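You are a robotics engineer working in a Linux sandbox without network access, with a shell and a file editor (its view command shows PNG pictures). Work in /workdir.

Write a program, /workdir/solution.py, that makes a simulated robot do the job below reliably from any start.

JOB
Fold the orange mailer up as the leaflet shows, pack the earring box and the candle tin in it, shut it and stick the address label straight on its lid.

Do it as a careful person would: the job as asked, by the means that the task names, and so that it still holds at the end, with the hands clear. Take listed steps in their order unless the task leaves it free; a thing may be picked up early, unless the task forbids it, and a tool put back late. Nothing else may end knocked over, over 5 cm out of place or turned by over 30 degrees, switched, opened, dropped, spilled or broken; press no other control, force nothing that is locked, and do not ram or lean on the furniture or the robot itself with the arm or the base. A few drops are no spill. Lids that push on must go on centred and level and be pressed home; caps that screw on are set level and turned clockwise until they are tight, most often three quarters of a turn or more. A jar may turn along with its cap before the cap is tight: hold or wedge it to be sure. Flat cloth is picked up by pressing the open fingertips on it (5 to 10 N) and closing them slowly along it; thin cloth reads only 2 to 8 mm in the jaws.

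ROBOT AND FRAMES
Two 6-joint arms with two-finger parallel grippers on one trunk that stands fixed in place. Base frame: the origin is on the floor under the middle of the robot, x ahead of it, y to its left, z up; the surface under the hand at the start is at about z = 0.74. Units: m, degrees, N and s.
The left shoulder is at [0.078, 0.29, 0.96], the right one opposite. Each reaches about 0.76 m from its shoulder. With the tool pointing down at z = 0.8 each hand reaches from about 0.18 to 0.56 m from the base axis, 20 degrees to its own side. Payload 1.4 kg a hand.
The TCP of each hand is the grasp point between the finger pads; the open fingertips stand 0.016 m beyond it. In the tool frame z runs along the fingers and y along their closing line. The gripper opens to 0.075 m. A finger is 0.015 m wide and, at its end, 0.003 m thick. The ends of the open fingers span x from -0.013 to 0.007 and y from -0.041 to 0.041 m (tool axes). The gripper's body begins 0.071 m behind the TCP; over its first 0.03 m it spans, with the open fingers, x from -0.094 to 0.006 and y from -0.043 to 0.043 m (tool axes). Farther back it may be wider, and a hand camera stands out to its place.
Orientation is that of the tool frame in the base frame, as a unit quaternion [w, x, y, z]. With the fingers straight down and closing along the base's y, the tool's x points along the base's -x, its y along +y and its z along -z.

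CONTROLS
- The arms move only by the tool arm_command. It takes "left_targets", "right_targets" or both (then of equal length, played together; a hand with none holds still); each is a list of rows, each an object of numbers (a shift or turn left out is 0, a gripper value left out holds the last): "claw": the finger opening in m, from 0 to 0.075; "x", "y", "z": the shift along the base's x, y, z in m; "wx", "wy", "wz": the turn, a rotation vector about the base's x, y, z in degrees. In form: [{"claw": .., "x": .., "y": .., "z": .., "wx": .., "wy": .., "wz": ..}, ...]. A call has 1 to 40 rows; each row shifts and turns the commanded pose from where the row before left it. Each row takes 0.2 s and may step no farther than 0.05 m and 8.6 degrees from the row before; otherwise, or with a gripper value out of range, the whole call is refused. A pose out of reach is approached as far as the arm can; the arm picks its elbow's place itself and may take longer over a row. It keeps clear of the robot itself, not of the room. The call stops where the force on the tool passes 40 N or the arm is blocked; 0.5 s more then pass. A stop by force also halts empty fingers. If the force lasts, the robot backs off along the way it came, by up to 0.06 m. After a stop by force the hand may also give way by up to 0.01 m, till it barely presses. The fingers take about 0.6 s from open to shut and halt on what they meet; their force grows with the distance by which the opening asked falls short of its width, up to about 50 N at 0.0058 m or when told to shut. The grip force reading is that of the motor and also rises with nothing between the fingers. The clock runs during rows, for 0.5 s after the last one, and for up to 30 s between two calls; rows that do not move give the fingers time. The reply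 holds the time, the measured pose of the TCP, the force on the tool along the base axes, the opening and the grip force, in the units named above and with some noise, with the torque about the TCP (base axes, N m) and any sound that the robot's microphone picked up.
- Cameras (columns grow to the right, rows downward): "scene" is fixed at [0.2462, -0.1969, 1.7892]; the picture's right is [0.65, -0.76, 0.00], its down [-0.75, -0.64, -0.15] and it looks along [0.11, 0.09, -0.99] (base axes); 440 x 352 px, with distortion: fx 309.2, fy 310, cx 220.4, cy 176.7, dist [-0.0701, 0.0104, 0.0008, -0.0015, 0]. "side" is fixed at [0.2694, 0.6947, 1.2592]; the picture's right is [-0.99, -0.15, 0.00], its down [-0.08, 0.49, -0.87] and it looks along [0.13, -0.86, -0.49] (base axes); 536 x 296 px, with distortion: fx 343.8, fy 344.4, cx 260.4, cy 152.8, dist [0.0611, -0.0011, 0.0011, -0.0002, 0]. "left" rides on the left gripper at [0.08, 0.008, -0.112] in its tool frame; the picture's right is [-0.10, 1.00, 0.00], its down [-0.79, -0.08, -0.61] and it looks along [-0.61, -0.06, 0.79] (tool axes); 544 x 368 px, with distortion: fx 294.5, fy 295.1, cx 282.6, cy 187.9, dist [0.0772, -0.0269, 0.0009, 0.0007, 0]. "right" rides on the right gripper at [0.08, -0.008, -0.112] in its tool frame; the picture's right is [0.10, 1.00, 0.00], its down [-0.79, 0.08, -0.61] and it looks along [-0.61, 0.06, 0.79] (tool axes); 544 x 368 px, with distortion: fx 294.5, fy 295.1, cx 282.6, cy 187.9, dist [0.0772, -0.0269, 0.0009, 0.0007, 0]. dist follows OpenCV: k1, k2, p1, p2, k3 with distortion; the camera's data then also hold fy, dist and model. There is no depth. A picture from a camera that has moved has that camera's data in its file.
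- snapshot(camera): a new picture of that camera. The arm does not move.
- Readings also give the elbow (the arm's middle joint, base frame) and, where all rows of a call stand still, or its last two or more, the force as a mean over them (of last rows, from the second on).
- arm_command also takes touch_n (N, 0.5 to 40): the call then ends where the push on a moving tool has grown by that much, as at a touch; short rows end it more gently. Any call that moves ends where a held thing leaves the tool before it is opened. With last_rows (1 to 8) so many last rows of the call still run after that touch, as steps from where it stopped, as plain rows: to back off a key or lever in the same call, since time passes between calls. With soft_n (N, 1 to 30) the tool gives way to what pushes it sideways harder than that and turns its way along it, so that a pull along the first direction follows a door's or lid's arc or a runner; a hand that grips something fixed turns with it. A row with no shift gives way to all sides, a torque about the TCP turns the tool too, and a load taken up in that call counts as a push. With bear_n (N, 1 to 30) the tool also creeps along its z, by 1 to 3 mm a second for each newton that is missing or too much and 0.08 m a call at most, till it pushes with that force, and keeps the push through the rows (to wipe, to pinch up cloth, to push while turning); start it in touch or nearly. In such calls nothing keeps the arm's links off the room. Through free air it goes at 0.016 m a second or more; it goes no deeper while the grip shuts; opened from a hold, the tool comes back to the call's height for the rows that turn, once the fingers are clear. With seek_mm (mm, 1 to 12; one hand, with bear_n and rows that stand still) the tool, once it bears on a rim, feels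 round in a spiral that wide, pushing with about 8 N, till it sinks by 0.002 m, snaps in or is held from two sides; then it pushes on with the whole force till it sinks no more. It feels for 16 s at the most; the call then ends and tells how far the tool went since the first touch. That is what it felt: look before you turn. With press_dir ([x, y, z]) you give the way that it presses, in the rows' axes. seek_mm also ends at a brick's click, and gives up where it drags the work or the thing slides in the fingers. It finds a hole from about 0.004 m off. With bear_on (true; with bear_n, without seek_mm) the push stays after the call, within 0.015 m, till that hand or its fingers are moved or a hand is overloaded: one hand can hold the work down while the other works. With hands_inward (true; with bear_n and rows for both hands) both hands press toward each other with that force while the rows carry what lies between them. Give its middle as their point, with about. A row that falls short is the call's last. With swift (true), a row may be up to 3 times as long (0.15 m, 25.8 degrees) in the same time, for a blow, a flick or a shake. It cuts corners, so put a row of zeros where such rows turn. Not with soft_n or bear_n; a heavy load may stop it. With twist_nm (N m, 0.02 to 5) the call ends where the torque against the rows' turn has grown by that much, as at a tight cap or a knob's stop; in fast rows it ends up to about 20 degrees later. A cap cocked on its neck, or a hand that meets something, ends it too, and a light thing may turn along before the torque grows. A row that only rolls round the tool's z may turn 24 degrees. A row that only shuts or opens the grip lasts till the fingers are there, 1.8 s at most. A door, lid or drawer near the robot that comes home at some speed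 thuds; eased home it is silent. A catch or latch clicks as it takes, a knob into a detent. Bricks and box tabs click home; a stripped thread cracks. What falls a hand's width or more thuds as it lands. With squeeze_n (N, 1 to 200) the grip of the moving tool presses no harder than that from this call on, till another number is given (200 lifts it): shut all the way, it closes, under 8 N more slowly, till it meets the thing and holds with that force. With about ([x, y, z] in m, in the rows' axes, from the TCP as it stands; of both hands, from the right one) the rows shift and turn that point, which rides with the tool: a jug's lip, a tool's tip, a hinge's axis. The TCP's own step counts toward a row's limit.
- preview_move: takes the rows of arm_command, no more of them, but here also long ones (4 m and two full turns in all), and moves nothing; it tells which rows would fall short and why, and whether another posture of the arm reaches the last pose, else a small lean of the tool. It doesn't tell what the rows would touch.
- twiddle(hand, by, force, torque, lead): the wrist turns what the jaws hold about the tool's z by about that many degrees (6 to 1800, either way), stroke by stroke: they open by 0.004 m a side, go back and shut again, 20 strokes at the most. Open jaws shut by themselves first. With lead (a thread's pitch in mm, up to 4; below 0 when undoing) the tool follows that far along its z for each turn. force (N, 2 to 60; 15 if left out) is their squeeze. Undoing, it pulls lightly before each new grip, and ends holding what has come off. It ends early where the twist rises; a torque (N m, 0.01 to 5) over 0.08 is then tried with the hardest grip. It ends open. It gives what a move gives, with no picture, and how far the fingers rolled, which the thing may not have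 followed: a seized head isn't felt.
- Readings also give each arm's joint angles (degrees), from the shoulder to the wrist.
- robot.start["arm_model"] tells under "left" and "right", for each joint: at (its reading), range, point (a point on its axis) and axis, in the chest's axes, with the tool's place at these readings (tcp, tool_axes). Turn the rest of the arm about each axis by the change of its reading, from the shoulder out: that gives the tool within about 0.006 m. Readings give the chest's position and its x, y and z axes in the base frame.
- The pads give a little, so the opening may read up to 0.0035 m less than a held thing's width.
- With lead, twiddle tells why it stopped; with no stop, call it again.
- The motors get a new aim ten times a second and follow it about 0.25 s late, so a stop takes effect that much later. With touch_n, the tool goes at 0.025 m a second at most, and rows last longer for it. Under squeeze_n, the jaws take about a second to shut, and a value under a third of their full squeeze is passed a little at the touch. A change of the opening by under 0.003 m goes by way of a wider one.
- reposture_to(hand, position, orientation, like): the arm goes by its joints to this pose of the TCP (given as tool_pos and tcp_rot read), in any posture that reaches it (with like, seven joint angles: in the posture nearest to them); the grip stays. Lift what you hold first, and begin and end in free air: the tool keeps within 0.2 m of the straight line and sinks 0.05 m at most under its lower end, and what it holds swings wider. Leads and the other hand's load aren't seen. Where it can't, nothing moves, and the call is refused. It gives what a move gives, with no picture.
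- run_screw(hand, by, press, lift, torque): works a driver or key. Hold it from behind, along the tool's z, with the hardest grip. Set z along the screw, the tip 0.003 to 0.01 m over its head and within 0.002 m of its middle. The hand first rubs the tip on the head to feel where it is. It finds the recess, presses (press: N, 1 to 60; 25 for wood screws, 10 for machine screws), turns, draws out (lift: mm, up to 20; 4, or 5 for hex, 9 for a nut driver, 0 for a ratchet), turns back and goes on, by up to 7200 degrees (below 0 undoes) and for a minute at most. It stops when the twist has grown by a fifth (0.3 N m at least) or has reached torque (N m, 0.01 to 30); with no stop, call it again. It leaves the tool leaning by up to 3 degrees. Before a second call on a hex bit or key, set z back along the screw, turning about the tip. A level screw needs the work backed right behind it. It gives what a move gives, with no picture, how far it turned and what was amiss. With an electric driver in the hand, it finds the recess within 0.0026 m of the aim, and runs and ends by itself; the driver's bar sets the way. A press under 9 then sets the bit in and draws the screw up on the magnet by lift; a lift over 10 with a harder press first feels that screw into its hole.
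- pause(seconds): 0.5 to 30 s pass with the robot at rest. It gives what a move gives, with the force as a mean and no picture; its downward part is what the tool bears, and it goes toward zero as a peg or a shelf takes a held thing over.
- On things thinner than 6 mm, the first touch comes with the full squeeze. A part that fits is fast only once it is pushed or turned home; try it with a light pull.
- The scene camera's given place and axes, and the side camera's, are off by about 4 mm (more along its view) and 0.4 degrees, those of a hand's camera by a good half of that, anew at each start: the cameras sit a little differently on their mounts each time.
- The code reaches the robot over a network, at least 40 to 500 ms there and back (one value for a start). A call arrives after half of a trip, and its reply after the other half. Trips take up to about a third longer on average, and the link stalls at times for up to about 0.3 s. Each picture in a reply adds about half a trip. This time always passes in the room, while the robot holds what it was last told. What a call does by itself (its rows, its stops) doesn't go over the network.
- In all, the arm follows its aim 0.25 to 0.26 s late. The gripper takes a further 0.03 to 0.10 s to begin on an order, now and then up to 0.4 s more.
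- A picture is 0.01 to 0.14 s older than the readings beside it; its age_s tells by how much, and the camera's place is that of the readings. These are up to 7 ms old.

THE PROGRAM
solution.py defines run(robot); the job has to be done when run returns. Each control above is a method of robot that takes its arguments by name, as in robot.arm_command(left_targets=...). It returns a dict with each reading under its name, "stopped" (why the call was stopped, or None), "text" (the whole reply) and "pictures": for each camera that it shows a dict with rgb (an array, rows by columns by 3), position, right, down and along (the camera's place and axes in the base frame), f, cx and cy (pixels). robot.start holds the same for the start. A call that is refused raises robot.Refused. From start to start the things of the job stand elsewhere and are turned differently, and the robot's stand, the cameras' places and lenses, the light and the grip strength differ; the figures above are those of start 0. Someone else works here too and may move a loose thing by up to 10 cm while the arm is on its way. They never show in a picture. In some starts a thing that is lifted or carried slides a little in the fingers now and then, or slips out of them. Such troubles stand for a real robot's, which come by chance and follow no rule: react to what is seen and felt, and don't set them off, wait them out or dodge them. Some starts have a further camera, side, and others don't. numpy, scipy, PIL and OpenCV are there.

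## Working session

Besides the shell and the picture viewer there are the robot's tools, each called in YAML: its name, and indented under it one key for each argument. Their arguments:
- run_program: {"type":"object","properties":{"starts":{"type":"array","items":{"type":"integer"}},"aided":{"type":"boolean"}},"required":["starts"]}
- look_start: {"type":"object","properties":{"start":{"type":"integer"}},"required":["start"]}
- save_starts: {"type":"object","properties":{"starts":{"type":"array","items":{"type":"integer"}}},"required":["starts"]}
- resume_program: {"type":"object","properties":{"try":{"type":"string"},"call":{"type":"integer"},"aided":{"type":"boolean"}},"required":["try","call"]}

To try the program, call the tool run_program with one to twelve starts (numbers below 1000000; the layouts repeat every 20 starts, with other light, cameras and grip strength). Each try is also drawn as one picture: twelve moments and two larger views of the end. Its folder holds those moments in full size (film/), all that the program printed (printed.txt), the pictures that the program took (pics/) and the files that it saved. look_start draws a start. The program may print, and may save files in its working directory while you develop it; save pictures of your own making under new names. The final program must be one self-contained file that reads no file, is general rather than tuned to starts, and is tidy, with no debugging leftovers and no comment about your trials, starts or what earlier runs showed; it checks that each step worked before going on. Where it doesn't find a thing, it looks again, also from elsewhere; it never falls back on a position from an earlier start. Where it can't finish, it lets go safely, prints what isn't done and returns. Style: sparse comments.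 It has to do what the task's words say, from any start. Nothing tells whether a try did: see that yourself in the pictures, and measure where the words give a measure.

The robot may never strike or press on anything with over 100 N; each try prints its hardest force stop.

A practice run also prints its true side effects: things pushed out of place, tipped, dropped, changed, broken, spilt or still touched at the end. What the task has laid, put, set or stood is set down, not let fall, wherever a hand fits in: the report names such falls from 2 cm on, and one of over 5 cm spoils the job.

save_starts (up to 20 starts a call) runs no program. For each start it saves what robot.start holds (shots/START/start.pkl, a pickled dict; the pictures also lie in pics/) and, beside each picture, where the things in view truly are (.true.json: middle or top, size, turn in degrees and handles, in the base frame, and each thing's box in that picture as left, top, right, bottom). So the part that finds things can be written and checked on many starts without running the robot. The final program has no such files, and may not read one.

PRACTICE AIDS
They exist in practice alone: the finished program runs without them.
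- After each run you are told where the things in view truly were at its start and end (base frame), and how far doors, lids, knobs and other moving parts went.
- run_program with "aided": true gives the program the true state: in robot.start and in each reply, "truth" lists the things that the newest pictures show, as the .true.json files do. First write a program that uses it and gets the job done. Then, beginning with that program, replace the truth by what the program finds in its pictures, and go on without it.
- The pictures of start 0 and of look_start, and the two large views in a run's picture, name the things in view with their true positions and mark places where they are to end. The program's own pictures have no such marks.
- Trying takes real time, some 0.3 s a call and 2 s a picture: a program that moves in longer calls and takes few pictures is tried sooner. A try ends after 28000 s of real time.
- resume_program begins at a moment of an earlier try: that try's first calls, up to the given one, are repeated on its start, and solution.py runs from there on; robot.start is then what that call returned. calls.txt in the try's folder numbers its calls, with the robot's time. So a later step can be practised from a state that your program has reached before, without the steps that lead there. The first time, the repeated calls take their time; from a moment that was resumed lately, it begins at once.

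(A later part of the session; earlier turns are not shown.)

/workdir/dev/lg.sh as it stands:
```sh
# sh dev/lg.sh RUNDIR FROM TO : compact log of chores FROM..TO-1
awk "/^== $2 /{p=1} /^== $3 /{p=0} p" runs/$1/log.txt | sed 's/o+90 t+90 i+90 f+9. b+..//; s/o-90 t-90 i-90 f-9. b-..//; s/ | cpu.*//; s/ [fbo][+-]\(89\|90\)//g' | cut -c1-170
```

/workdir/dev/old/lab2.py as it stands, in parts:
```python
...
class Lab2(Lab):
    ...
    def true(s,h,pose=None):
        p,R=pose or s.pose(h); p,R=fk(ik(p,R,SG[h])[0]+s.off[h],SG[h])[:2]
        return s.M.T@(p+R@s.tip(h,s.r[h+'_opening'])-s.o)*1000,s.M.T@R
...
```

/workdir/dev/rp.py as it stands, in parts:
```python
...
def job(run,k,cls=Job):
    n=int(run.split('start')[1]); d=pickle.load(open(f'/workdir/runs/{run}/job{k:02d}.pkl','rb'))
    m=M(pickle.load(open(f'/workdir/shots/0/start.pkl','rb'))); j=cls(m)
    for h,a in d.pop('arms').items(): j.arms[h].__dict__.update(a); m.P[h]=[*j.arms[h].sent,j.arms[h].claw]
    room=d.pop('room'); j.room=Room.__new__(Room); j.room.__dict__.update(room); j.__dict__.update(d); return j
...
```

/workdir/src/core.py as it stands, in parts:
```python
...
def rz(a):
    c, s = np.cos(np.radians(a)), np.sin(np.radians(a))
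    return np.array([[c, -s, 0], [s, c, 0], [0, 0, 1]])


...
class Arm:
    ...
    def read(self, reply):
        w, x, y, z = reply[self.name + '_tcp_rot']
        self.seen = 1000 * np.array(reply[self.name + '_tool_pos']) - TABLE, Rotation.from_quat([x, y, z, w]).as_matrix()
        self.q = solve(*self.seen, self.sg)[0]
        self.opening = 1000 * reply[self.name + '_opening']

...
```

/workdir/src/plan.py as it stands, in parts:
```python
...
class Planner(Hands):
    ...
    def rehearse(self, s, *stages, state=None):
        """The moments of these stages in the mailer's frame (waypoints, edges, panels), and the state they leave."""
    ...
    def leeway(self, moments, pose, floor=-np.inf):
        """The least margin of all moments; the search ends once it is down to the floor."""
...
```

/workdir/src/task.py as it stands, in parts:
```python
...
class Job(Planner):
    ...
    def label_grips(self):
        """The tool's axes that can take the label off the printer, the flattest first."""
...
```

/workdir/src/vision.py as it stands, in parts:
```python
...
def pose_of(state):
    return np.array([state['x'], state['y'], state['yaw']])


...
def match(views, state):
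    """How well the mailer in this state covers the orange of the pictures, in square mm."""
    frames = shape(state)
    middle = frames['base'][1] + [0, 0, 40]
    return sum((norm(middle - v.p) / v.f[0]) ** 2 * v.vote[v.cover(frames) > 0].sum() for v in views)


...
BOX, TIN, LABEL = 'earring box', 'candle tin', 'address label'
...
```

```bash
cd /workdir && cat src/core.py src/card.py
```

```text
"""Folds the mailer, packs it, shuts it and labels it.

Lengths are in mm and angles in degrees. The world frame is the robot's base frame lifted to the table top.
"""
import copy
import re
from contextlib import suppress
from functools import partial
from itertools import islice, product
from operator import itemgetter

import cv2
import numpy as np
from scipy.ndimage import map_coordinates
from scipy.optimize import least_squares
from scipy.spatial.transform import Rotation

TABLE = np.array([0, 0, 740.0])
HANDS = ('left', 'right')
SIDE = {'left': 1, 'right': -1}
EYE = np.eye(3)
first, second = itemgetter(0), itemgetter(1)


class Trouble(Exception):
    pass


# ---------------------------------------------------------------- geometry

def rx(a):
    c, s = np.cos(np.radians(a)), np.sin(np.radians(a))
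    return np.array([[1, 0, 0], [0, c, -s], [0, s, c]])


def ry(a):
    c, s = np.cos(np.radians(a)), np.sin(np.radians(a))
    return np.array([[c, 0, s], [0, 1, 0], [-s, 0, c]])


def rz(a):
    c, s = np.cos(np.radians(a)), np.sin(np.radians(a))
    return np.array([[c, -s, 0], [s, c, 0], [0, 0, 1]])


def turn(v):
    return cv2.Rodrigues(np.radians(np.asarray(v, float)))[0]


def unturn(R):
    return np.degrees(Rotation.from_matrix(R).as_rotvec())


def wrap(a):
    return (a + 180) % 360 - 180


def polar(r, a):
    return r * np.array([np.cos(np.radians(a)), np.sin(np.radians(a))])


def heading(v):
    return np.degrees(np.arctan2(v[1], v[0]))


def norm(v):
    return np.sqrt(np.sum(np.square(v), -1))


def place(pose):
    """Axes and origin of a pose (x, y, yaw) on the table."""
    return rz(pose[2]), np.array([pose[0], pose[1], 0.0])


DOWN = np.diag([-1.0, 1.0, -1.0])


def tilt(az, pitch=0, roll=0):
    """Tool down, its slanted side facing az degrees left of +y; pitch tips it that way, roll to its left."""
    return rz(90 + az) @ ry(-pitch) @ rx(roll) @ DOWN


def lean(az, x, y):
    """Tool down, its slanted side facing az, with its body leaning toward +x and +y by these angles."""
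    return turn((-y, x, 0)) @ tilt(az)


# ---------------------------------------------------------------- arms

LIMITS = np.array([[-148, 173], [-88, 118], [2, 175], [-88, 88], [2, 178], [-118, 118]], float)
STIFFNESS = np.array([85, 85, 85, 15, 15, 12.0]) * 1000
DEAD_BAND = np.array([0.27, 0.75, 0.46, 0.42, 0.42, 0.42])
PLAY = np.array([0.15, 0.06, 0, 0, 0.04, 0.04])
FLEX = np.array([0, 0.05, 0.03, 0.38, 0.37, 0.3])
BEYOND = np.triu(np.tile([0, 1.3, 1.0, 0.45, 0.35, 0.65], (6, 1)))
SHOULDER = np.array([60, 300, 220.9])
UPPER, FORE, WRIST, BEND = 264, 252.5, 74.4, 13.65
FLANGE = np.array([44, 0, 166.3])
TIP, HEEL = np.array([-1, 0, 16.0]), np.array([6, 0, -71.0])


def chain(q, sg):
    """TCP, tool axes, and a point and direction of each joint's axis."""
    o = SHOULDER * [1, sg, 1]
    R = rz(-sg * q[0])
    points, axes = [o], [np.array([0, 0, -sg * 1.0])]
    for step, angle in (((20, 0, 0), q[1]), ((0, 0, UPPER), q[2] - BEND), ((0, 0, FORE), q[3] + BEND)):
        o = o + R @ step
        points.append(o)
        axes.append(R[:, 1])
        R = R @ ry(angle)
    o = o + WRIST * R[:, 2]
    axes.append(-sg * R[:, 0])
    R = R @ rx(-sg * (q[4] - 90))
    axes.append(-sg * R[:, 2])
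    R = R @ rz(-sg * q[5])
    return o + R @ FLANGE, R, np.array(points + [o, o]), np.array(axes)


def solve(p, R, sg):
    """Joint angles for a TCP pose, and how much farther the arm could stretch."""
    w = p - R @ FLANGE - SHOULDER * [1, sg, 1]
    az = heading(w)
    M = rz(-az) @ R
    pitch = np.arctan2(M[0, 2], M[2, 2]) % (2 * np.pi)
    r = np.hypot(w[0], w[1]) - 20 - WRIST * np.sin(pitch)
    z = w[2] - WRIST * np.cos(pitch)
    e = np.arccos(min(1, max(-1, (r * r + z * z - UPPER ** 2 - FORE ** 2) / (2 * UPPER * FORE))))
    q2 = np.degrees(np.arctan2(r, z) - np.arctan2(FORE * np.sin(e), UPPER + FORE * np.cos(e)))
    q3 = np.degrees(e) + BEND
    q = np.array([-sg * az, q2, q3, np.degrees(pitch) - q2 - q3,
                  90 + sg * np.degrees(np.arcsin(min(1, max(-1, M[1, 2])))),
                  -sg * np.degrees(np.arctan2(M[1, 0], M[1, 1]))])
    return q, UPPER + FORE - np.hypot(r, z)


def sag(q, sg):
    """How far the joints give under the arm's weight without the readings showing it."""
    _, R, J, axes = chain(q, sg)
    centres = np.array([J[1], (J[1] + J[2]) / 2, (J[2] + J[3]) / 2, (J[3] + J[4]) / 2, J[4] + 20 * R[:, 2],
                        J[4] + R @ [10, 0, 80]])
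    lever = BEYOND @ centres - BEYOND.sum(1)[:, None] * J
    torque = 9.81e-3 * (lever[:, 0] * axes[:, 1] - lever[:, 1] * axes[:, 0])
    return FLEX * torque + 0.11 * np.tanh(torque / [1, 0.3, 0.3, 0.1, 0.1, 0.5])


BLADE = np.array([(-1, 2, 13, 4), (-5, 3, 3, 7), (-3, 5, -12, 9), (-19, 5, -12, 9), (-5, 8, -33, 12), (-25, 8, -33, 12),
                  (-42, 8, -33, 12), (-6, 12, -55, 14), (-32, 12, -55, 14), (-58, 12, -55, 14), (-82, 12, -58, 13)], float)
PALM = np.array([(x, y, -76, 17) for x in (-80, -56, -32, -8) for y in (-28, 0, 28)]
                + [(-44, 0, z, 33) for z in (-105, -130, -155, -180)]
                + [(x, 0, -122, 10) for x in (0, 20, 40, 60)] + [(90, 0, -123, 25)], float)
LINKS = 11
TRUNK = [(EYE, np.array([0, 0, 130]), np.array([145, 450, 25])), (EYE, np.array([0, 0, 460]), np.array([70, 70, 350]))]


def spheres(q, sg, claw):
    """Centres and radii of spheres that cover an arm from its elbow on, the fingers first."""
    p, R, J, axes = chain(q, sg)
    blade = BLADE + [0, claw / 2, 0, 0]
    hand = np.vstack([blade, blade * [1, -1, 1, 1], PALM])
    links = np.vstack([J[4] + np.outer([-15, 30, 70], sg * axes[4]), J[3] + np.outer([-15, 15], axes[3]),
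                       J[2] + np.outer(np.arange(6) / 6, J[3] - J[2])])
    return np.vstack([p + hand[:, :3] @ R.T, links]), np.concatenate([hand[:, 3], np.full(len(links), 38)])


def folded(q, sg):
    """How far the hand stays from its own upper arm and shoulder."""
    if q[2] < 110:
        return np.inf
    J = chain(q, sg)[2]
    axis = np.vstack([J[0] - [0, 0, 45], np.linspace(J[1], J[2], 7)])
    return apart([part[:-LINKS] for part in spheres(q, sg, 75)], (axis, np.full(8, 34)))


def stack(boxes):
    return [np.array(column) for column in zip(*boxes)]


TRUNK_BOXES = stack(TRUNK)


def gap(body, boxes):
    """The least distance of the spheres from the boxes (stacked axes, centres, half sizes)."""
    centres, radii = body
    R, c, half = boxes
    return (norm(np.maximum(np.abs((centres - c[:, None]) @ R) - half[:, None], 0)) - radii).min()


def apart(a, b):
    return (norm(a[0][:, None] - b[0]) - a[1][:, None] - b[1]).min()


def route(start, goal, room, margin):
    """Joint waypoints that keep room(q) over the margin, except close to the two ends."""
    lever = np.resize([7, 7, 5, 4, 3, 2.0], len(start))
    far = lambda a, b: norm((a - b) * lever)
    ends = [(q, room(q) - 3) for q in (start, goal)]

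    def free(a, b):
        steps = np.linspace(a, b, int(far(a, b) / 12) + 2)[1:]
        return all(room(q) >= min([margin] + [r + 0.15 * far(q, e) for e, r in ends]) for q in steps)

    if free(start, goal):
        return [start, goal]
    if len(start) > 6:
        return None
    rng = np.random.default_rng(0)
    trees = [[[start]], [[goal]]]
    for k in range(1500):
        spread = 15 + k / 15
        aim = np.clip(start + rng.random() * (goal - start) + spread * rng.uniform(-1, 1, 6), *(LIMITS + [5, -5]).T)
        a = min(trees[k % 2], key=lambda path: far(path[-1], aim))
        q = a[-1] + (aim - a[-1]) * min(1, 80 / far(aim, a[-1]))
        again, stretch = solve(*chain(q, 1)[:2], 1)
        if stretch < 4 or np.abs(again - q).max() > 0.1 or not free(a[-1], q):
            continue
        trees[k % 2].append(a + [q])
        b = min(trees[1 - k % 2], key=lambda path: far(path[-1], q))
        if free(q, b[-1]):
            path = (a + [q] + b[::-1])[::1 - 2 * (k % 2)]
            for _ in range(40):
                i, j = np.sort(rng.uniform(0, len(path) - 1, 2))
                u, v = (path[int(t)] + t % 1 * (path[int(t) + 1] - path[int(t)]) for t in (i, j))
                if int(j) > int(i) and free(u, v):
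                    path = path[:int(i) + 1] + [u, v] + path[int(j) + 1:]
            return path
    return None


class Way:
    """A waypoint: a fingertip's place (finger +1 or -1, 0 for their middle) and the force it exerts."""

    def __init__(self, tip, R, claw, finger=0, force=(0, 0, 0), speed=150):
        self.tip, self.R, self.claw, self.finger, self.speed = np.asarray(tip, float), R, claw, finger, speed
        self.force = np.asarray(force, float)
        self.p = self.tip - R @ (TIP + [0, finger * claw / 2, 0])

    def but(self, **changes):
        """A copy with these changes and, unless one is given, no force."""
        return Way(**{'tip': self.tip, 'R': self.R, 'claw': self.claw, 'finger': self.finger, 'speed': self.speed, **changes})

    def by(self, x=0, y=0, z=0, **changes):
        return self.but(tip=self.tip + [x, y, z], **changes)

    def back(self, distance, **changes):
        return self.but(tip=self.tip - distance * self.R[:, 2], **changes)

    def moved(self, R, t):
        return self.but(tip=R @ self.tip + t, R=R @ self.R, force=R @ self.force)

    def mirrored(self):
        flip = np.array([-1, 1, 1])
        return self.but(tip=flip * self.tip, R=flip[:, None] * self.R * [1, -1, 1], finger=-self.finger,
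                        force=flip * self.force)


class Arm:
    """One arm. Its error holds the joints' offsets, the shift and turn of its base, and those of its camera."""

    def __init__(self, name, reply):
        self.name, self.sg = name, SIDE[name]
        self.bias, self.drag = np.zeros(6), np.zeros(6)
        self.correct(np.r_[np.zeros(10), -0.8, np.zeros(7)])
        self.read(reply)
        self.claw = self.opening
        self.lost = self.reset = False
        self.load, self.contact = None, TIP
        self.resync()

    def correct(self, error):
        self.error, self.offset, self.Rb = error, error[:6], turn(error[9:12])
        shoulder = SHOULDER * [1, self.sg, 1]
        self.tb = shoulder + error[6:9] - self.Rb @ shoulder
        along = np.array([-0.6092, -self.sg * 0.06, 0.7907])
        right = np.cross(along, [0, 0, 1])
        self.lens = np.array([79.5, self.sg * 7.8, -111.7]), np.c_[right, np.cross(along, right), along]
        self.lens = self.lens[0], self.lens[1] / norm(self.lens[1].T)

    def read(self, reply):
        w, x, y, z = reply[self.name + '_tcp_rot']
        self.seen = 1000 * np.array(reply[self.name + '_tool_pos']) - TABLE, Rotation.from_quat([x, y, z, w]).as_matrix()
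        self.q = solve(*self.seen, self.sg)[0]
        self.opening = 1000 * reply[self.name + '_opening']

    def resync(self):
        self.sent, self.aim, self.push = self.seen, self.q.copy(), np.zeros(3)
        self.drag = np.zeros(6)

    def forward(self, q):
        """The true pose of the TCP at these readings."""
        p, R = chain(q + self.offset + sag(q + self.offset, self.sg), self.sg)[:2]
        return self.Rb @ p + self.tb, self.Rb @ R

    def inverse(self, p, R, exact=True):
        """The readings for a true pose, and the room left to the limits (mm of stretch or degrees)."""
        q, stretch = solve((p - self.tb) @ self.Rb, self.Rb.T @ R, self.sg)
        q = q - self.offset - (sag(q - sag(q, self.sg), self.sg) if exact else 0)
        return q, min((q - LIMITS[:, 0]).min(), (LIMITS[:, 1] - q).min(), stretch)

    def body(self, q=None, claw=None):
        centres, radii = spheres((self.q if q is None else q) + self.offset, self.sg, self.claw if claw is None else claw)
        return centres @ self.Rb.T + self.tb, radii

    def laden(self, q, claw):
        """The body with one more sphere for what the hand carries."""
        centres, radii = self.body(q, claw)
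        if not self.load:
            return centres, radii
        p, R = self.forward(q)
        return np.vstack([centres, p + self.load['ahead'] * R[:, 2]]), np.r_[radii, self.load['radius']]

    def dropped(self):
        return bool(self.load) and self.opening < self.load['width'] - 6

    def camera(self, q, drag):
        p, R = self.forward(q - PLAY * drag)
        Rc = R @ self.lens[1]
        return p + R @ self.lens[0] + Rc @ self.error[12:15], Rc @ turn(self.error[15:])

    def tip(self, finger=0):
        p, R = self.forward(self.q - PLAY * self.drag)
        return p + R @ (TIP + [0, finger * self.opening / 2, 0])

    def give(self, q, force):
        """Joint deflections that make the hand exert this force at its point of contact."""
        p, R, points, axes = chain(q, self.sg)
        return np.degrees(np.cross(axes, p + R @ self.contact - points) @ force / STIFFNESS)

    def softness(self, q, direction):
        """How many mm the fingertip gives for each newton along this direction."""
        p, R, points, axes = chain(q, self.sg)
        return (np.cross(axes, p + R @ TIP - points) @ direction) ** 2 @ (1 / STIFFNESS)

    def steps(self, a, b):
        """How many rows the leg from state a to waypoint b needs."""
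        p, R, force = a
        q = self.inverse(b.p, b.R, False)[0]
        sunk = norm(chain(q + self.give(q, b.force - force), self.sg)[0] - chain(q, self.sg)[0])
        spin = norm(unturn(b.R @ R.T))
        return int(np.ceil(max((norm(b.p - p) + sunk) / (0.2 * b.speed), spin / min(6.0, 1 + 0.045 * b.speed), 1) - 1e-6))

    def row(self, p, R, force, claw):
        q = self.inverse(p, R)[0]
        if np.abs(q - self.aim).max() > 0.01:
            self.drag = np.clip(self.drag + (q - self.aim) / 0.08, -1, 1)
        self.aim, self.push, self.claw, self.reset = q, force, claw, False
        p, R = chain(q + self.drag * (DEAD_BAND + PLAY) - self.bias + self.give(q, force), self.sg)[:2]
        shift, spin = p - self.sent[0], unturn(R @ self.sent[1].T)
        scale = min(1, 49 / (norm(shift) + 1e-9), 8.5 / (norm(spin) + 1e-9))
        shift, spin = shift * scale, spin * scale
        self.sent = self.sent[0] + shift, turn(spin) @ self.sent[1]
        row = dict(zip(('x', 'y', 'z', 'wx', 'wy', 'wz'), map(float, np.r_[shift / 1000, spin])))
        return dict(row, claw=float(np.clip(claw / 1000, 0, 0.075)))


class Rig:
    def __init__(self, robot):
        self.robot = robot
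        self.arms = {h: Arm(h, robot.start) for h in HANDS}
        self.text = ''

    def call(self, control, **arguments):
        try:
            reply = getattr(self.robot, control)(**arguments)
        except self.robot.Refused as refusal:
            for arm in self.arms.values():
                arm.lost |= arm.name + '_targets' in arguments
            raise Trouble(f'a call was refused: {refusal}') from None
        if 'left_tool_pos' in reply:
            for arm in self.arms.values():
                arm.read(reply)
        self.text += reply['text']
        return reply

    def move(self, paths, hold=0, contact=TIP, **options):
        """Plays the hands' waypoints leg by leg together. Returns why it stopped early, or None."""
        arms = [self.arms[h] for h in paths]
        for a in arms:
            a.contact = contact
        state = {a.name: (*a.forward(a.aim), a.push) for a in arms}
        plan = {a.name: [] for a in arms}
        for leg in range(max(map(len, paths.values()))):
            ways = {a.name: paths[a.name][min(leg, len(paths[a.name]) - 1)] for a in arms}
            n = max(a.steps(state[a.name], ways[a.name]) for a in arms)
            for a in arms:
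                (p, R, force), w = state[a.name], ways[a.name]
                spin = unturn(w.R @ R.T)
                for t in np.arange(1, n + 1) / n:
                    plan[a.name].append((p + t * (w.p - p), turn(t * spin) @ R, force + t * (w.force - force), w.claw))
                state[a.name] = w.p, w.R, w.force
        return self.play({h: rows + rows[-1:] * hold for h, rows in plan.items()}, **options)

    def play(self, plan, **options):
        count, done, shortfalls = len(next(iter(plan.values()))), 0, 0
        while done < count:
            part = {h: rows[done:done + 40] for h, rows in plan.items()}
            for a in self.arms.values():
                # a stop takes the push off an idle hand too
                if a.reset and a.name not in plan and a.push.any():
                    part[a.name] = [(*a.forward(a.aim), a.push, a.claw)] * min(40, count - done)
            reply = self.call('arm_command', **options,
                              **{h + '_targets': [self.arms[h].row(*s) for s in rows] for h, rows in part.items()})
            stop = reply['stopped']
            short = re.search(r'out of reach.*?row (\d+).*?short by ([\d.]+) m and ([\d.]+)', reply['text'])
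            if not stop and 'out of reach' not in reply['text']:
                done += 40
                continue
            for a in self.arms.values():
                if a.name in plan:
                    a.resync()
                    a.lost |= not stop or 'blocked' in stop
                elif stop:
                    a.sent, a.reset = a.seen, True
            if stop:
                row = re.search(r'row (\d+)', stop)
                if 'left the tool' not in stop or not row or any(a.dropped() for a in self.arms.values()):
                    return stop
                done += max(int(row[1]) - 1, 1)
                continue
            # a row that falls only a little short is passed over
            shortfalls += 1
            if not short or float(short[2]) > 0.03 or float(short[3]) > 10 or shortfalls > 6:
                return 'out of reach'
            done += int(short[1])
            for name in plan:
                self.anchor(self.arms[name])
        return None

    def anchor(self, arm):
        """After a row out of reach the commanded pose is unknown; this sets it to the present one."""
        p, R = arm.seen
        with suppress(Trouble):
            self.call('reposture_to', hand=arm.name, position=((p + TABLE) / 1000).tolist(),
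                      orientation=np.roll(Rotation.from_matrix(R).as_quat(), 1).tolist())
            arm.lost = False
        arm.resync()
        arm.sent = p, R

    def travel(self, goals, clear, margin=20):
        """Takes the hands through free air to these waypoints, together where they can, else in the given order."""
        arms = [self.arms[h] for h in goals]
        ends = []
        for a in arms:
            if a.lost:
                self.anchor(a)
            q, room = a.inverse(goals[a.name].p, goals[a.name].R)
            if room < 0:
                raise Trouble(f'the {a.name} hand cannot reach {goals[a.name].tip.round()}')
            ends.append(q)
            a.bias *= 1 - min(0.7, np.abs(q - a.aim).max() / 60)
        idle = [a.body() for a in self.arms.values() if a not in arms]

        def room(q):
            moving = [a.laden(joints, max(a.opening, goals[a.name].claw)) for a, joints in zip(arms, q.reshape(-1, 6))]
            return min(*map(clear, moving), *map(folded, q.reshape(-1, 6), [a.sg for a in arms]), apart(*moving, *idle) - 12)

        path = route(np.concatenate([a.aim for a in arms]), np.concatenate(ends), room, margin)
        if path is None and len(arms) > 1:
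            for h in goals:
                self.travel({h: goals[h]}, clear, margin)
            return
        if path is None and margin > 8:
            return self.travel(goals, clear, margin / 2)
        if path is None:
            raise Trouble(f'no free way for the {arms[0].name} hand')
        fine = np.vstack([path[:1]] + [np.linspace(a, b, 12)[1:] for a, b in zip(path, path[1:])]).reshape(-1, len(arms), 6)
        cost = np.full(len(fine) - 1, 1e-6)
        for k, a in enumerate(arms):
            poses = [chain(q, a.sg)[:2] for q in fine[:, k]]
            cost = np.maximum(cost, [max(norm(p1 - p0) / 42, norm(unturn(R1 @ R0.T)) / 7.5)
                                     for (p0, R0), (p1, R1) in zip(poses, poses[1:])])
        clock = np.r_[0, np.cumsum(cost)]
        ticks = np.linspace(0, clock[-1], int(clock[-1]) + 2)[1:]
        plan = {}
        for k, a in enumerate(arms):
            joints = np.array([np.interp(ticks, clock, column) for column in fine[:, k].T]).T
            plan[a.name] = [(*a.forward(q), np.zeros(3), goals[a.name].claw) for q in joints]
        stop = self.play(plan)
        if stop:
            raise Trouble(f'a move through free air was stopped: {stop}')

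    def settle(self, *hands, within=1.2):
        """Takes out what friction has left, for hands in free air."""
        for _ in range(2):
            rows = {}
            for a in map(self.arms.get, hands):
                p, R = a.forward(a.aim)
                if norm(p + R @ TIP - a.tip()) < within:
                    continue
                miss = a.aim - a.q + PLAY * a.drag
                way = np.where(np.abs(a.drag) > 0.99, a.drag, np.sign(miss))
                a.bias = np.clip(a.bias - np.where(way == a.drag, miss, 0), -1.5, 1.5)
                # a joint that has overshot goes back and comes again from the same side
                a.drag = np.where(miss * way < -0.08, -1.3 * way, way)
                rows[a.name + '_targets'] = [a.row(p, R, a.push, a.claw) for _ in range(2)]
                a.drag = way
                rows[a.name + '_targets'] += [a.row(p, R, a.push, a.claw) for _ in range(2)]
            if not rows:
                return
            self.call('arm_command', **rows)
from core import *

# ---------------------------------------------------------------- the mailer (x right, y toward the lid)

CARD = 3.0


def symmetric(half):
    return half + [(-x, y) for x, y in half[::-1]]


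def _panels():
    """name: (parent, a point of its crease, the crease's axis, outline in the flat blank)"""
    ear = [(79.8, 55), (124.5, 55), (127, 57.5), (127, 91), (103, 105), (79.8, 107)]
    panels = {
        'base': (None, (0, 0), (0, 0), symmetric([(83.2, -51.5), (83.2, 51.5)])),
        'front': ('base', (0, -51.5), (-1, 0),
                  symmetric([(2, -98.7), (7.5, -101.5), (11, -109.5), (79.8, -109.5), (79.8, -51.5)])),
        'back': ('base', (0, 51.5), (1, 0), symmetric([(79.8, 51.5), (79.8, 109.3)])),
        'lid': ('back', (0, 109.3), (1, 0), symmetric([(72, 109.3), (72, 209)])),
        'flap': ('lid', (0, 209), (1, 0), symmetric([(67, 209), (67, 243), (65.5, 250), (61, 256.5), (54, 260), (48, 261)])),
    }
    for s, end in ((1, '+'), (-1, '-')):
        for name, parent, x, outline in (
                ('outer', 'base', 83.2, [(83.2, -53), (141.2, -53), (141.2, 53), (83.2, 53)]),
                ('top', 'outer' + end, 141.2, [(141.2, -48.7), (148, -48.7), (148, 48.7), (141.2, 48.7)]),
                ('inner', 'top' + end, 148, [(148, -48.5), (204.5, -46), (204.5, -11), (207, -9), (207, 9), (204.5, 11),
                                             (204.5, 46), (148, 48.5)]),
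                ('front ear', 'front', 79.8, [(x, -y) for x, y in ear[::-1]]),
                ('back ear', 'back', 79.8, ear),
                ('wing', 'lid', 72, [(72, 111), (80, 112.5), (88, 116), (97, 122.5), (105, 131), (113, 142), (121, 154),
                                     (121, 185), (72, 201.5)])):
            panels[name + end] = parent, (s * x, 0), (0, -s), [(s * x, y) for x, y in outline[::s]]
    return {n: (p, np.r_[o, CARD / 2], np.r_[a, 0.0], np.c_[np.array(v), np.full(len(v), CARD / 2)])
            for n, (p, o, a, v) in panels.items()}


PANELS = _panels()
NAMES = list(PANELS)


def fold(angles, R=EYE, t=np.zeros(3)):
    """Each panel's rotation and shift from the flat blank, for these crease angles and this pose of the base."""
    frames = {'base': (R, t)}
    for name, (parent, origin, axis, _) in PANELS.items():
        if parent:
            Rp, tp = frames[parent]
            Rc = Rp @ turn(axis * angles[name]) if angles.get(name) else Rp
            frames[name] = Rc, tp + (Rp - Rc) @ origin
    return frames


def panel_boxes(frames):
    """Bounding boxes (axes, centre, half size) of the panels."""
    boxes = []
    for name, (R, t) in frames.items():
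        low, high = PANELS[name][3].min(0), PANELS[name][3].max(0)
        boxes.append((R, R @ (low + high) / 2 + t, (high - low + [0, 0, CARD]) / 2))
    return boxes
```

```bash
cd /workdir && ls runs/085_start1014 runs/086_start1012 | head -60; cat > /tmp/g.py <<'E'
import glob,re,numpy as np
for d in sorted(glob.glob('/workdir/runs/08[1-6]_start*')):
    import os
    fs=[f for f in glob.glob(d+'/*.txt')+glob.glob(d+'/*.json') if 'calls' not in f and 'log' not in f and 'printed' not in f]
    print(d,fs); break
E
python /tmp/g.py; sh dev/lg.sh 086_start1012 10 12 | head -70
```

```text
runs/085_start1014:
calls.txt
film
film.png
pics
printed.txt
solution.py

runs/086_start1012:
calls.txt
film
film.png
job01.pkl
job02.pkl
job03.pkl
job04.pkl
job05.pkl
job06.pkl
job07.pkl
job08.pkl
job09.pkl
job10.pkl
job11.pkl
job12.pkl
job13.pkl
job14.pkl
job15.pkl
log.txt
look067.pkl
look069.pkl
look077.pkl
look079.pkl
look083.pkl
look096.pkl
look098.pkl
look100.pkl
look110.pkl
look113.pkl
look127.pkl
look130.pkl
look140.pkl
look142.pkl
look149.pkl
look166.pkl
look169.pkl
look179.pkl
look182.pkl
look189.pkl
look206.pkl
look225.pkl
look237.pkl
look239.pkl
look245.pkl
look256.pkl
look274.pkl
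look277.pkl
look284.pkl
look295.pkl
look313.pkl
look316.pkl
/workdir/runs/081_start28 []
== 10 packing the earring box call 338 t 723 cpu 35
  AT 338 (408 64 -94) s -1 leeway 30
    344 l(-392 -190 30) e(-1 1 1) F(0 -1 1) o65.0 | (-0 3 0) 
    345 l(-392 -178 5) e(3 -2 -1) F(2 -2 7) o64.6 | (-0 3 0) 
    346 l(-392 -178 5) e(1 -1 -1) F(1 -2 5) o39.1 | (-0 3 0) 
    347 l(-392 -178 43) e(1 -1 -0) F(1 -0 -1) o39.1 | (-0 3 0) 
    350 l(30 1 68) e(1 -8 -5)r(-2 -0 -0) F(-1 -2 1) o39.1 | (-0 3 0) 
  ! 352 stopped in row 2 (left hand): the held thing left the tool; the commanded pose is now the measured one
    353 l(30 1 28) e(4 3 6) F(-0 -1 1) o0.0 | (17 5 2) 
  TROUBLE 353 the earring box has slipped out
  LOOK 361 l r (409 49 -91)  F88 B85   | true (2 3 -1) t+91 i+88 t-93 i-86 w-6
  SEEK 362 earring box (400 9 0) (401 7 11 179 0)
== 11 packing the candle tin call 362 t 768 cpu 38
  AT 362 (409 49 -91) s -1 leeway 30
    368 l(-298 75 30) e(0 0 1) F(0 -1 0) o74.6 | (2 3 -1) 
    369 l(-301 86 5) e(2 -3 -1) F(0 -1 1) o74.6 | (2 3 -1) 
    370 l(-301 86 5) e(2 -0 0) F(-0 -1 2) o45.9 | (2 3 -1) 
    371 l(-301 86 43) e(3 -7 -2) F(-0 0 -2) o45.9 | (2 3 -1) 
    373 l(-30 1 68) e(1 -11 -5)r(-3 -1 -0) F(-0 -2 -0) o45.9 | (2 3 -1) 
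    376 l(-30 1 28) e(2 1 1) F(0 -0 -0) o45.9 | (2 3 -1) 
    377 l(-30 1 8) e(-3 -4 -0)r(-1 1 0) F(1 -1 6) o45.9 | (2 3 -1) 
    378 l(-30 1 8) e(-1 -0 0) F(0 -1 1) o55.2 | (-4 1 -2) 
    379 l(-30 -17 99) e(1 1 4) F(0 2 -2) o55.2 | (-4 1 -2) 
  LOOK 385 l r (406 54 -93)  F89 B85   | true (1 4 0) t+91 t-93 i-86 w-6
  SEEK 386 candle tin (406 81 6) (408 82 11 50 0)
```

```bash
cd /workdir && sh dev/lg.sh 086_start1012 12 21 | grep -v "^    " | head -60; python - <<'E'
import sys; sys.path[:0]=['dev']
from rp import *
for k in (11,12,13):
    j=job('086_start1012',k); print(k,pose_of(j.state),j.things,j.packed)
E
```

```text
== 12 the tuck flap call 386 t 808 cpu 39
  AT 386 (406 54 -93) s 1 leeway 16
  LOOK 388 (408 51 -92)  F89 B86   | true (-2 2 -1) t+91 i+88 t-93 w-6
  LOOK 395 r (399 54 -93)  F93 B89   | true (-1 3 -1) B85 L5 t+91 t-93 i-86 w-3
  LOOK 416 l r (406 53 -93)  F93 B89 T73   | true (-1 4 -0) F89 L3 T72 t+91 t-93 i-86 w-6
== 13 the right lid wing call 416 t 875 cpu 41
  AT 416 (406 53 -93) s 1 leeway 20
  LOOK 418 (406 50 -92)  F93 B89 T73   | true (-4 4 -1) F89 B87 L3 T72 t-93 i-86 w-6
  LOOK 426 r (407 52 -93)  F93 B89 T73   | true (-2 4 0) F89 B87 L3 i+88 t-93 i-86 w-6
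  LOOK 449 l r (408 56 -92)  F88 B84 T72  w+104  | true (2 4 -1) T72 t+91 i+88 w+104 t-91 i-88 w-6
== 14 the left lid wing call 449 t 947 cpu 42
  SHOVE 449 (408 56 -92) (420 0 -90)
  LOOK 452 (408 56 -92)  F89 B84 T72  w+104  w-3 | true (2 4 -1) F89 B84 L-1 T72 t+91 i+88 w+104 t-91
  LOOK 465 l r (420 0 -90)  F91 B84 T71  w+105  w-3 | true (1 4 -0) T72 t+91 w+103 t-91 i-88 w-6
  AT 465 (420 0 -90) s -1 leeway 30
  LOOK 467 (420 1 -90)  F91 B84 T71  w+105  w-3 | true (2 4 -0) F89 B84 T72 t+91 i+88 w+103 t-91
  LOOK 475 l (420 -2 -90)  F93 B84 T71  w+105  w-3 | true (-1 3 -0) F90 B84 t+91 i+89 w+103 t-91 i-88
  LOOK 497 l r (420 1 -90)  F89 B83 T72  w+106  w-84 | true (2 4 -0) F90 L-1 T72 t+91 w+103 t-91 i-88 w-83
  AT 497 (420 1 -90) s -1 leeway 30
  LOOK 499 (420 2 -90)  F89 B83 T72  w+106  w-84 | true (3 4 -0) F90 B84 L-1 t+91 i+89 w+103 t-91 w-83
  LOOK 507 l (419 -0 -90)  F89 B84 T71  w+106  w-83 | true (1 4 -0) F90 B84 t+91 i+89 w+103 t-91 w-83
  LOOK 526 l r (420 1 -90)  F89 B84 T72  w+107  w-101 | true (1 3 -0) F90 L-1 T72 t+90 w+103 t-91 i-88 w-100
== 15 shutting the lid call 526 t 1114 cpu 47
  SHOVE 526 (420 1 -90) (420 -20 -60)
  LOOK 529 (419 0 -89)  F89 B84 T72  w+107  w-101 | true (0 4 -1) F90 B84 L-1 T72 t-91 i-88 w-100
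  LOOK 543 l r (422 -21 -61)  F90 B84 T72  w+104  w-101 | true (4 2 -0) F90 T72 t+90 w+103 t-91 i-88 w-100
  AT 543 (422 -21 -61) s -1 leeway 10
  LOOK 546 r (423 -21 -61)  F93 B84 T73  w+105  w-101 | true (3 2 -0) F90 T72 t+90 i+89 w+103 t-91 w-100
  LOOK 553 r (422 -20 -60)  F93 B84 T72  w+104  w-101 | true (4 2 -1) F90 B84 T72 b+91 t+90 i+89 w+103 w-100
  LOOK 567 r (422 -20 -60)  F91 B85 L78 T96  w+90  w-90 | true (5 2 -1) F88 L78 T94 t+90 i+89 w+103 t-91 w-100
  LOOK 578 l r (411 -28 -59)  F84 B86 L52 T76  w+102  w-101 | true (4 2 -1) L54 T73 t+90 w+103 t-91 i-89 w-100
  AT 578 (411 -28 -59) s -1 leeway 10
  LOOK 581 r (423 -17 -53)  F84 B90 L53 T77  w+103  w-101 | true (6 -1 -2) F84 L64 T73 t+90 i+89 w+103 t-91 w-100
  TROUBLE 581 the mailer has been moved
  ! 583 None right hand out of reach, approached as far as the arm can: row 6 (row 6: joint 4 at its end (1 is at the shoulder); short by 0.011 m and 0.0 degrees)
  LOOK 589 l r (420 -10 -53)  F84 B86 L53 T74  w+103  w-101 | true (4 1 0) L54 T73 t+90 w+103 t-91 i-89 w-100
  SHOVE 589 (420 -10 -53) (420 -20 -60)
  LOOK 592 (428 -2 -49)  F84 B87 L55 T73  w+103  w-101 | true (3 1 -0) T73 t+90 i+89 w+103 t-91 i-89 w-100
  TROUBLE 592 the mailer has been moved
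  LOOK 601 l r (426 -3 -49)  F84 B86 L53 T73  w+103  w-101 | true (4 1 0) L53 T72 t+90 w+103 t-91 i-89 w-100
  SHOVE 601 (426 -3 -49) (420 -20 -60)
  LOOK 604 (436 7 -44)  F84 B87 L54 T71  w+103  w-101 | true (4 1 -0) T72 t+90 i+89 w+103 t-91 i-89 w-100
  TROUBLE 604 the mailer has been moved
  LOOK 613 l r (434 6 -45)  F84 B85 L53 T72  w+103  w-101 | true (4 1 -0) F84 L53 T71 t+90 w+103 t-91 i-89 w-100
  SHOVE 613 (434 6 -45) (420 -20 -60)
  LOOK 616 (437 10 -42)  F84 B87 L54 T70  w+103  w-101 | true (4 -0 -1) T71 t+90 i+89 w+103 t-91 i-89 w-100
  LOOK 618 (438 10 -42)  F86 B87 L55 T71  w+103  w-101 | true (4 1 -0) t+90 i+89 w+103 t-91 i-89 w-100
  LOOK 628 l r (431 -21 -57)  F84 B86 L52 T72  w+102  w-101 | true (3 2 0) L53 T71 t+90 w+103 t-90 i-89 w-100
  SHOVE 628 (431 -21 -57) (420 -20 -60)
  LOOK 631 (434 -18 -56)  F84 B88 L53 T71  w+102  w-101 | true (4 0 -0) T71 t+90 i+89 w+103 t-90 i-89 w-100
  LOOK 633 (434 -18 -55)  F84 B88 L54 T71  w+102  w-101 | true (3 0 -1) t+90 i+89 w+103 t-90 i-89 w-100
  LOOK 643 l r (430 -19 -57)  F84 B86 L49 T73  w+103  w-101 | true (3 1 -0) L49 T71 t+90 w+103 t-90 i-89 w-100
  SHOVE 643 (430 -19 -57) (420 -20 -60)
  LOOK 646 (431 -18 -56)  F84 B87 L47 T73  w+103  w-101 | true (3 0 -0) T71 t+90 i+89 w+103 t-90 i-89 w-100
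  LOOK 648 (431 -18 -56)  F84 B87 L48 T73  w+103  w-101 | true (3 0 0) t+90 i+89 w+103 t-90 i-89 w-100
  LOOK 658 l r (427 -20 -57)  F84 B86 L45 T73  w+103  w-101 | true (3 1 -0) L46 T71 t+90 w+103 t-90 i-90 w-100
  SHOVE 658 (427 -20 -57) (420 -20 -60)
  LOOK 661 (429 -19 -56)  F85 B88 L44 T73  w+103  w-101 | true (3 -1 -1) T71 t+90 i+89 w+103 t-90 i-90 w-100
  LOOK 663 (428 -19 -57)  F85 B87 L44 T73  w+103  w-101 | true (4 -0 -0) t+90 i+89 w+103 t-90 i-90 w-100
  LOOK 673 l r (425 -22 -58)  F84 B86 L43 T73  w+103  w-101 | true (3 2 0) L44 T71 t+90 w+103 t-90 i-90 w-100
11 [408.9  48.6 -91.3] {'address label': array([ 483. , -412.8,  -69. ]), 'candle tin': array([510. , 348. ,   6.1])} {'earring box': np.float64(39.3695474774006)}
12 [406.4  53.8 -93.2] {'address label': array([ 483. , -412.8,  -69. ])} {'earring box': np.float64(39.3695474774006), 'candle tin': np.float64(-26.84548433918785)}
13 [406.2  53.4 -92.5] {'address label': array([ 483. , -412.8,  -69. ])} {'earring box': np.float64(39.3695474774006), 'candle tin': np.float64(-26.84548433918785)}
```

```bash
cd /workdir && cat > /tmp/g.py <<'E'
import glob,re,sys; sys.path[:0]=['/workdir/src']
from task import *
for d in sorted(glob.glob('/workdir/runs/08[1-6]_start*/log.txt')):
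    L=open(d).read().split('\n'); ch=0; out=[]; tr=0
    for l in L:
        if l.startswith('=='): ch=int(l.split()[1])
        m=re.match(r'  LOOK \d+ [lr ]*\((\S+) (\S+) (\S+)\).*true \((\S+) (\S+) (\S+)\)',l)
        if m:
            v=np.array(m.groups(),float); est=v[:3]; true=np.r_[est[:2]+(rz(est[2])@[v[3],v[4],0])[:2],est[2]+v[5]]
        m=re.match(r'  SEEK \d+ (\w+) \w+ \((\S+) (\S+) (\S+)\) \((\S+) (\S+) (\S+) (\S+) ',l)
        if m and ch in(10,11):
            v=np.array(m.groups()[1:],float)
            a=(np.r_[v[:2]-est[:2],0])@rz(est[2]); b=(np.r_[v[3:5]-true[:2],0])@rz(true[2])
            if abs(b[0])<80 and abs(b[1])<60: out.append('%s est(%.0f %.0f %.0f) true(%.0f %.0f %.0f)'%(m[1][0],a[0],a[1],(v[2]-est[2])%180,b[0],b[1],(v[6]-true[2])%180))
        if ch==15 and 'TROUBLE' in l: tr+=1
    print(d.split('/')[3][:14],*out,'T',tr)
E
python /tmp/g.py
```

```text
081_start28 e est(31 -8 89) true(27 -11 89) c est(-28 -3 111) true(-29 -5 41) T 0
081_start30 e est(32 -5 89) true(31 -4 90) c est(-28 -6 89) true(-29 -6 12) T 0
081_start32 e est(29 -4 90) true(26 -3 90) c est(-29 -4 69) true(-31 -5 57) T 0
081_start33 e est(30 -1 90) true(28 -3 89) c est(-31 -5 83) true(-31 -5 165) T 0
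081_start35 e est(29 -3 89) true(26 -5 89) c est(-29 -5 88) true(-31 -6 87) T 0
081_start37 e est(29 -8 90) true(26 -9 90) c est(-29 -9 73) true(-32 -9 121) T 0
081_start42 e est(30 -2 89) true(26 -5 89) c est(-29 -11 92) true(-30 -11 65) T 0
081_start56 e est(33 -2 91) true(28 -3 90) c est(-28 3 80) true(-30 2 9) T 0
082_start47 e est(36 -5 88) true(30 -6 89) c est(-27 -6 93) true(-31 -8 110) T 0
082_start50 e est(34 -2 90) true(29 -4 90) c est(-28 -0 95) true(-30 -0 145) T 0
082_start51 e est(32 -2 90) true(28 -2 90) c est(-28 -2 98) true(-29 -1 170) T 0
082_start58 e est(32 -6 90) true(28 -7 90) c est(-28 -7 78) true(-30 -9 96) T 0
082_start59 e est(30 -0 89) true(26 -1 90) c est(-29 -1 97) true(-31 -1 137) T 0
082_start60 e est(30 -2 89) true(27 -1 90) c est(-24 -4 78) true(-25 -4 13) T 0
082_start61 e est(27 -7 90) true(23 -7 90) c est(-28 -5 80) true(-28 -6 46) T 0
082_start63 e est(32 -3 90) true(29 -4 90) c est(-33 -7 99) true(-31 -7 40) T 0
082_start66 e est(30 -2 90) true(27 -3 90) c est(-31 -10 93) true(-32 -10 159) T 0
082_start69 T 0
083_start109 e est(31 -3 89) true(29 -3 90) c est(-28 -4 85) true(-29 -5 61) T 0
083_start121 e est(28 -4 90) true(24 -5 90) c est(-25 -2 77) true(-27 -2 28) T 0
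083_start139 e est(30 -1 90) true(26 -1 90) c est(-30 -2 74) true(-32 -1 135) T 0
083_start30 e est(31 -3 89) true(28 -3 90) c est(-24 -6 95) true(-26 -6 12) T 0
083_start58 e est(29 -2 89) true(26 -4 90) c est(-29 -5 94) true(-30 -6 94) T 0
083_start69 e est(30 -5 89) true(28 -3 89) T 0
083_start84 e est(29 -4 90) true(26 -5 90) c est(-29 -5 66) true(-31 -5 138) T 0
083_start85 e est(30 -9 89) true(28 -9 90) c est(-29 -0 78) true(-28 0 115) T 0
083_start94 e est(30 -4 90) true(28 -4 90) c est(-28 -1 84) true(-30 -0 114) T 0
083_start96 e est(32 -5 89) true(28 -5 90) c est(-29 -9 63) true(-31 -9 94) T 0
086_start1012 e est(40 -8 91) true(40 -10 91) c est(-27 -1 99) true(-29 -3 143) T 8
086_start1014 e est(30 -9 90) true(26 -8 89) c est(-31 -8 87) true(-32 -7 92) T 0
086_start1015 e est(32 -2 89) true(27 -5 90) c est(-31 -6 84) true(-32 -8 87) T 0
```

```bash
cd /workdir && cat > /tmp/k.py <<'E'
import sys,glob; sys.path[:0]=['/workdir/dev']
from rp import *
for f in sorted(glob.glob('/workdir/runs/08[36]_start*/job17.pkl')):
    run=f.split('/')[3]; j=job(run,17); jaws=j.label_grips()[0]; here=pose_of(j.state)
    L=[j.leeway(j.rehearse(1,partial(j.lay_label,(jaws[0],jaws[1],k)))[0],here) for k in range(-60,61,10)]
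    print(run,here.round(),jaws,j.things[LABEL].round(),np.round(L).astype(int))
E
OMP_NUM_THREADS=1 python /tmp/k.py; grep -h "TURN\|JAWS\|LAY\|SKEW" runs/08[36]_start*/log.txt | cut -c1-50 | paste - - - - | head -20
```

```text
083_start109 [446.  62. -84.] (48, -1, 0) [ 628. -396. -123.] [-285 -213 -133  -47   21   21   28   30   30   30   30   30   30]
083_start121 [437.  38. -81.] (48, -1, 0) [ 567. -259.  -78.] [-207 -132  -50   11   19   22   28   30   30   30   30   30   30]
083_start139 [434.  16. 270.] (48, -1, 0) [ 470. -213.  -98.] [-221 -154  -78   -5   21   29   30   30   30   30   30   30    4]
083_start30 [381.  17. 310.] (48, 1, -32) [ 560. -353.  -62.] [-70 -26   5  26  29  30  30  30  30  30  30  30  30]
083_start58 [436.  40. -80.] (48, -1, 0) [ 520. -391.  -97.] [-199 -124  -42   14   20   25   27   26   25   25   25   27   30]
083_start84 [407.  17. -61.] (48, 1, -8) [ 564. -372.  -68.] [-118  -77  -42  -15    4   19   30   30   30   30   30   30   30]
083_start85 [422.  14. -70.] (48, -1, -16) [ 332. -372. -114.] [-71  -5  21  22  30  30  30  30  30  30  30  30  30]
083_start94 [407.  15. -73.] (48, -1, 0) [ 585. -210.  -74.] [-93 -38   6  15  22  29  30  30  30  30  30  30  30]
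083_start96 [425.  39. 279.] (48, -1, -8) [ 303. -235. -129.] [-195 -122  -41   20   27   30   30   30   30   30   30   30   28]
086_start1014 [439.  39. -81.] (48, -1, 0) [ 588. -210.  -74.] [-213 -138  -55    9   22   27   30   30   30   30   30   30   30]
086_start1015 [398.  19. 290.] (48, -1, -8) [ 415. -314.  -91.] [-77 -22   6  12  17  20  23  27  30  30  30  30  30]
  TURN 664 0	  SKEW 686 -2.0999999999999943	  SKEW 696 -2.0999999999999943	  TURN 648 0
  SKEW 670 1.0500000000000114	  SKEW 680 1.0500000000000114	  TURN 612 0	  SKEW 635 -2.1000000000000227
  SKEW 645 -2.400000000000034	  TURN 577 -0.4736689521417361	  SKEW 599 -2.849999999999966	  SKEW 609 -3.1499999999999773
  TURN 570 0	  SKEW 592 -1.6499999999999773	  SKEW 602 1.6499999999999773	  TURN 659 3.325841462002984
  SKEW 680 -2.0999999999999943	  SKEW 690 -2.0999999999999943	  TURN 609 0	  SKEW 631 -0.44999999999998863
  SKEW 641 -0.75	  TURN 589 0	  SKEW 609 -1.9499999999999886	  SKEW 619 -1.9499999999999886
  TURN 752 0	  SKEW 774 -1.8000000000000114	  SKEW 784 -1.5	  JAWS 524 (48, -1, 0)
  TURN 551 0	  LAY 552 (48, -1, 0)	  SKEW 573 -1.3499999999999943	  SKEW 583 -1.3499999999999943
  JAWS 586 (48, -1, -8)	  TURN 617 1.8419132513242287	  LAY 618 (48, -1, np.float64(-8.0))	  SKEW 639 -2.1000000000000227
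  SKEW 649 -1.9499999999999886			
```

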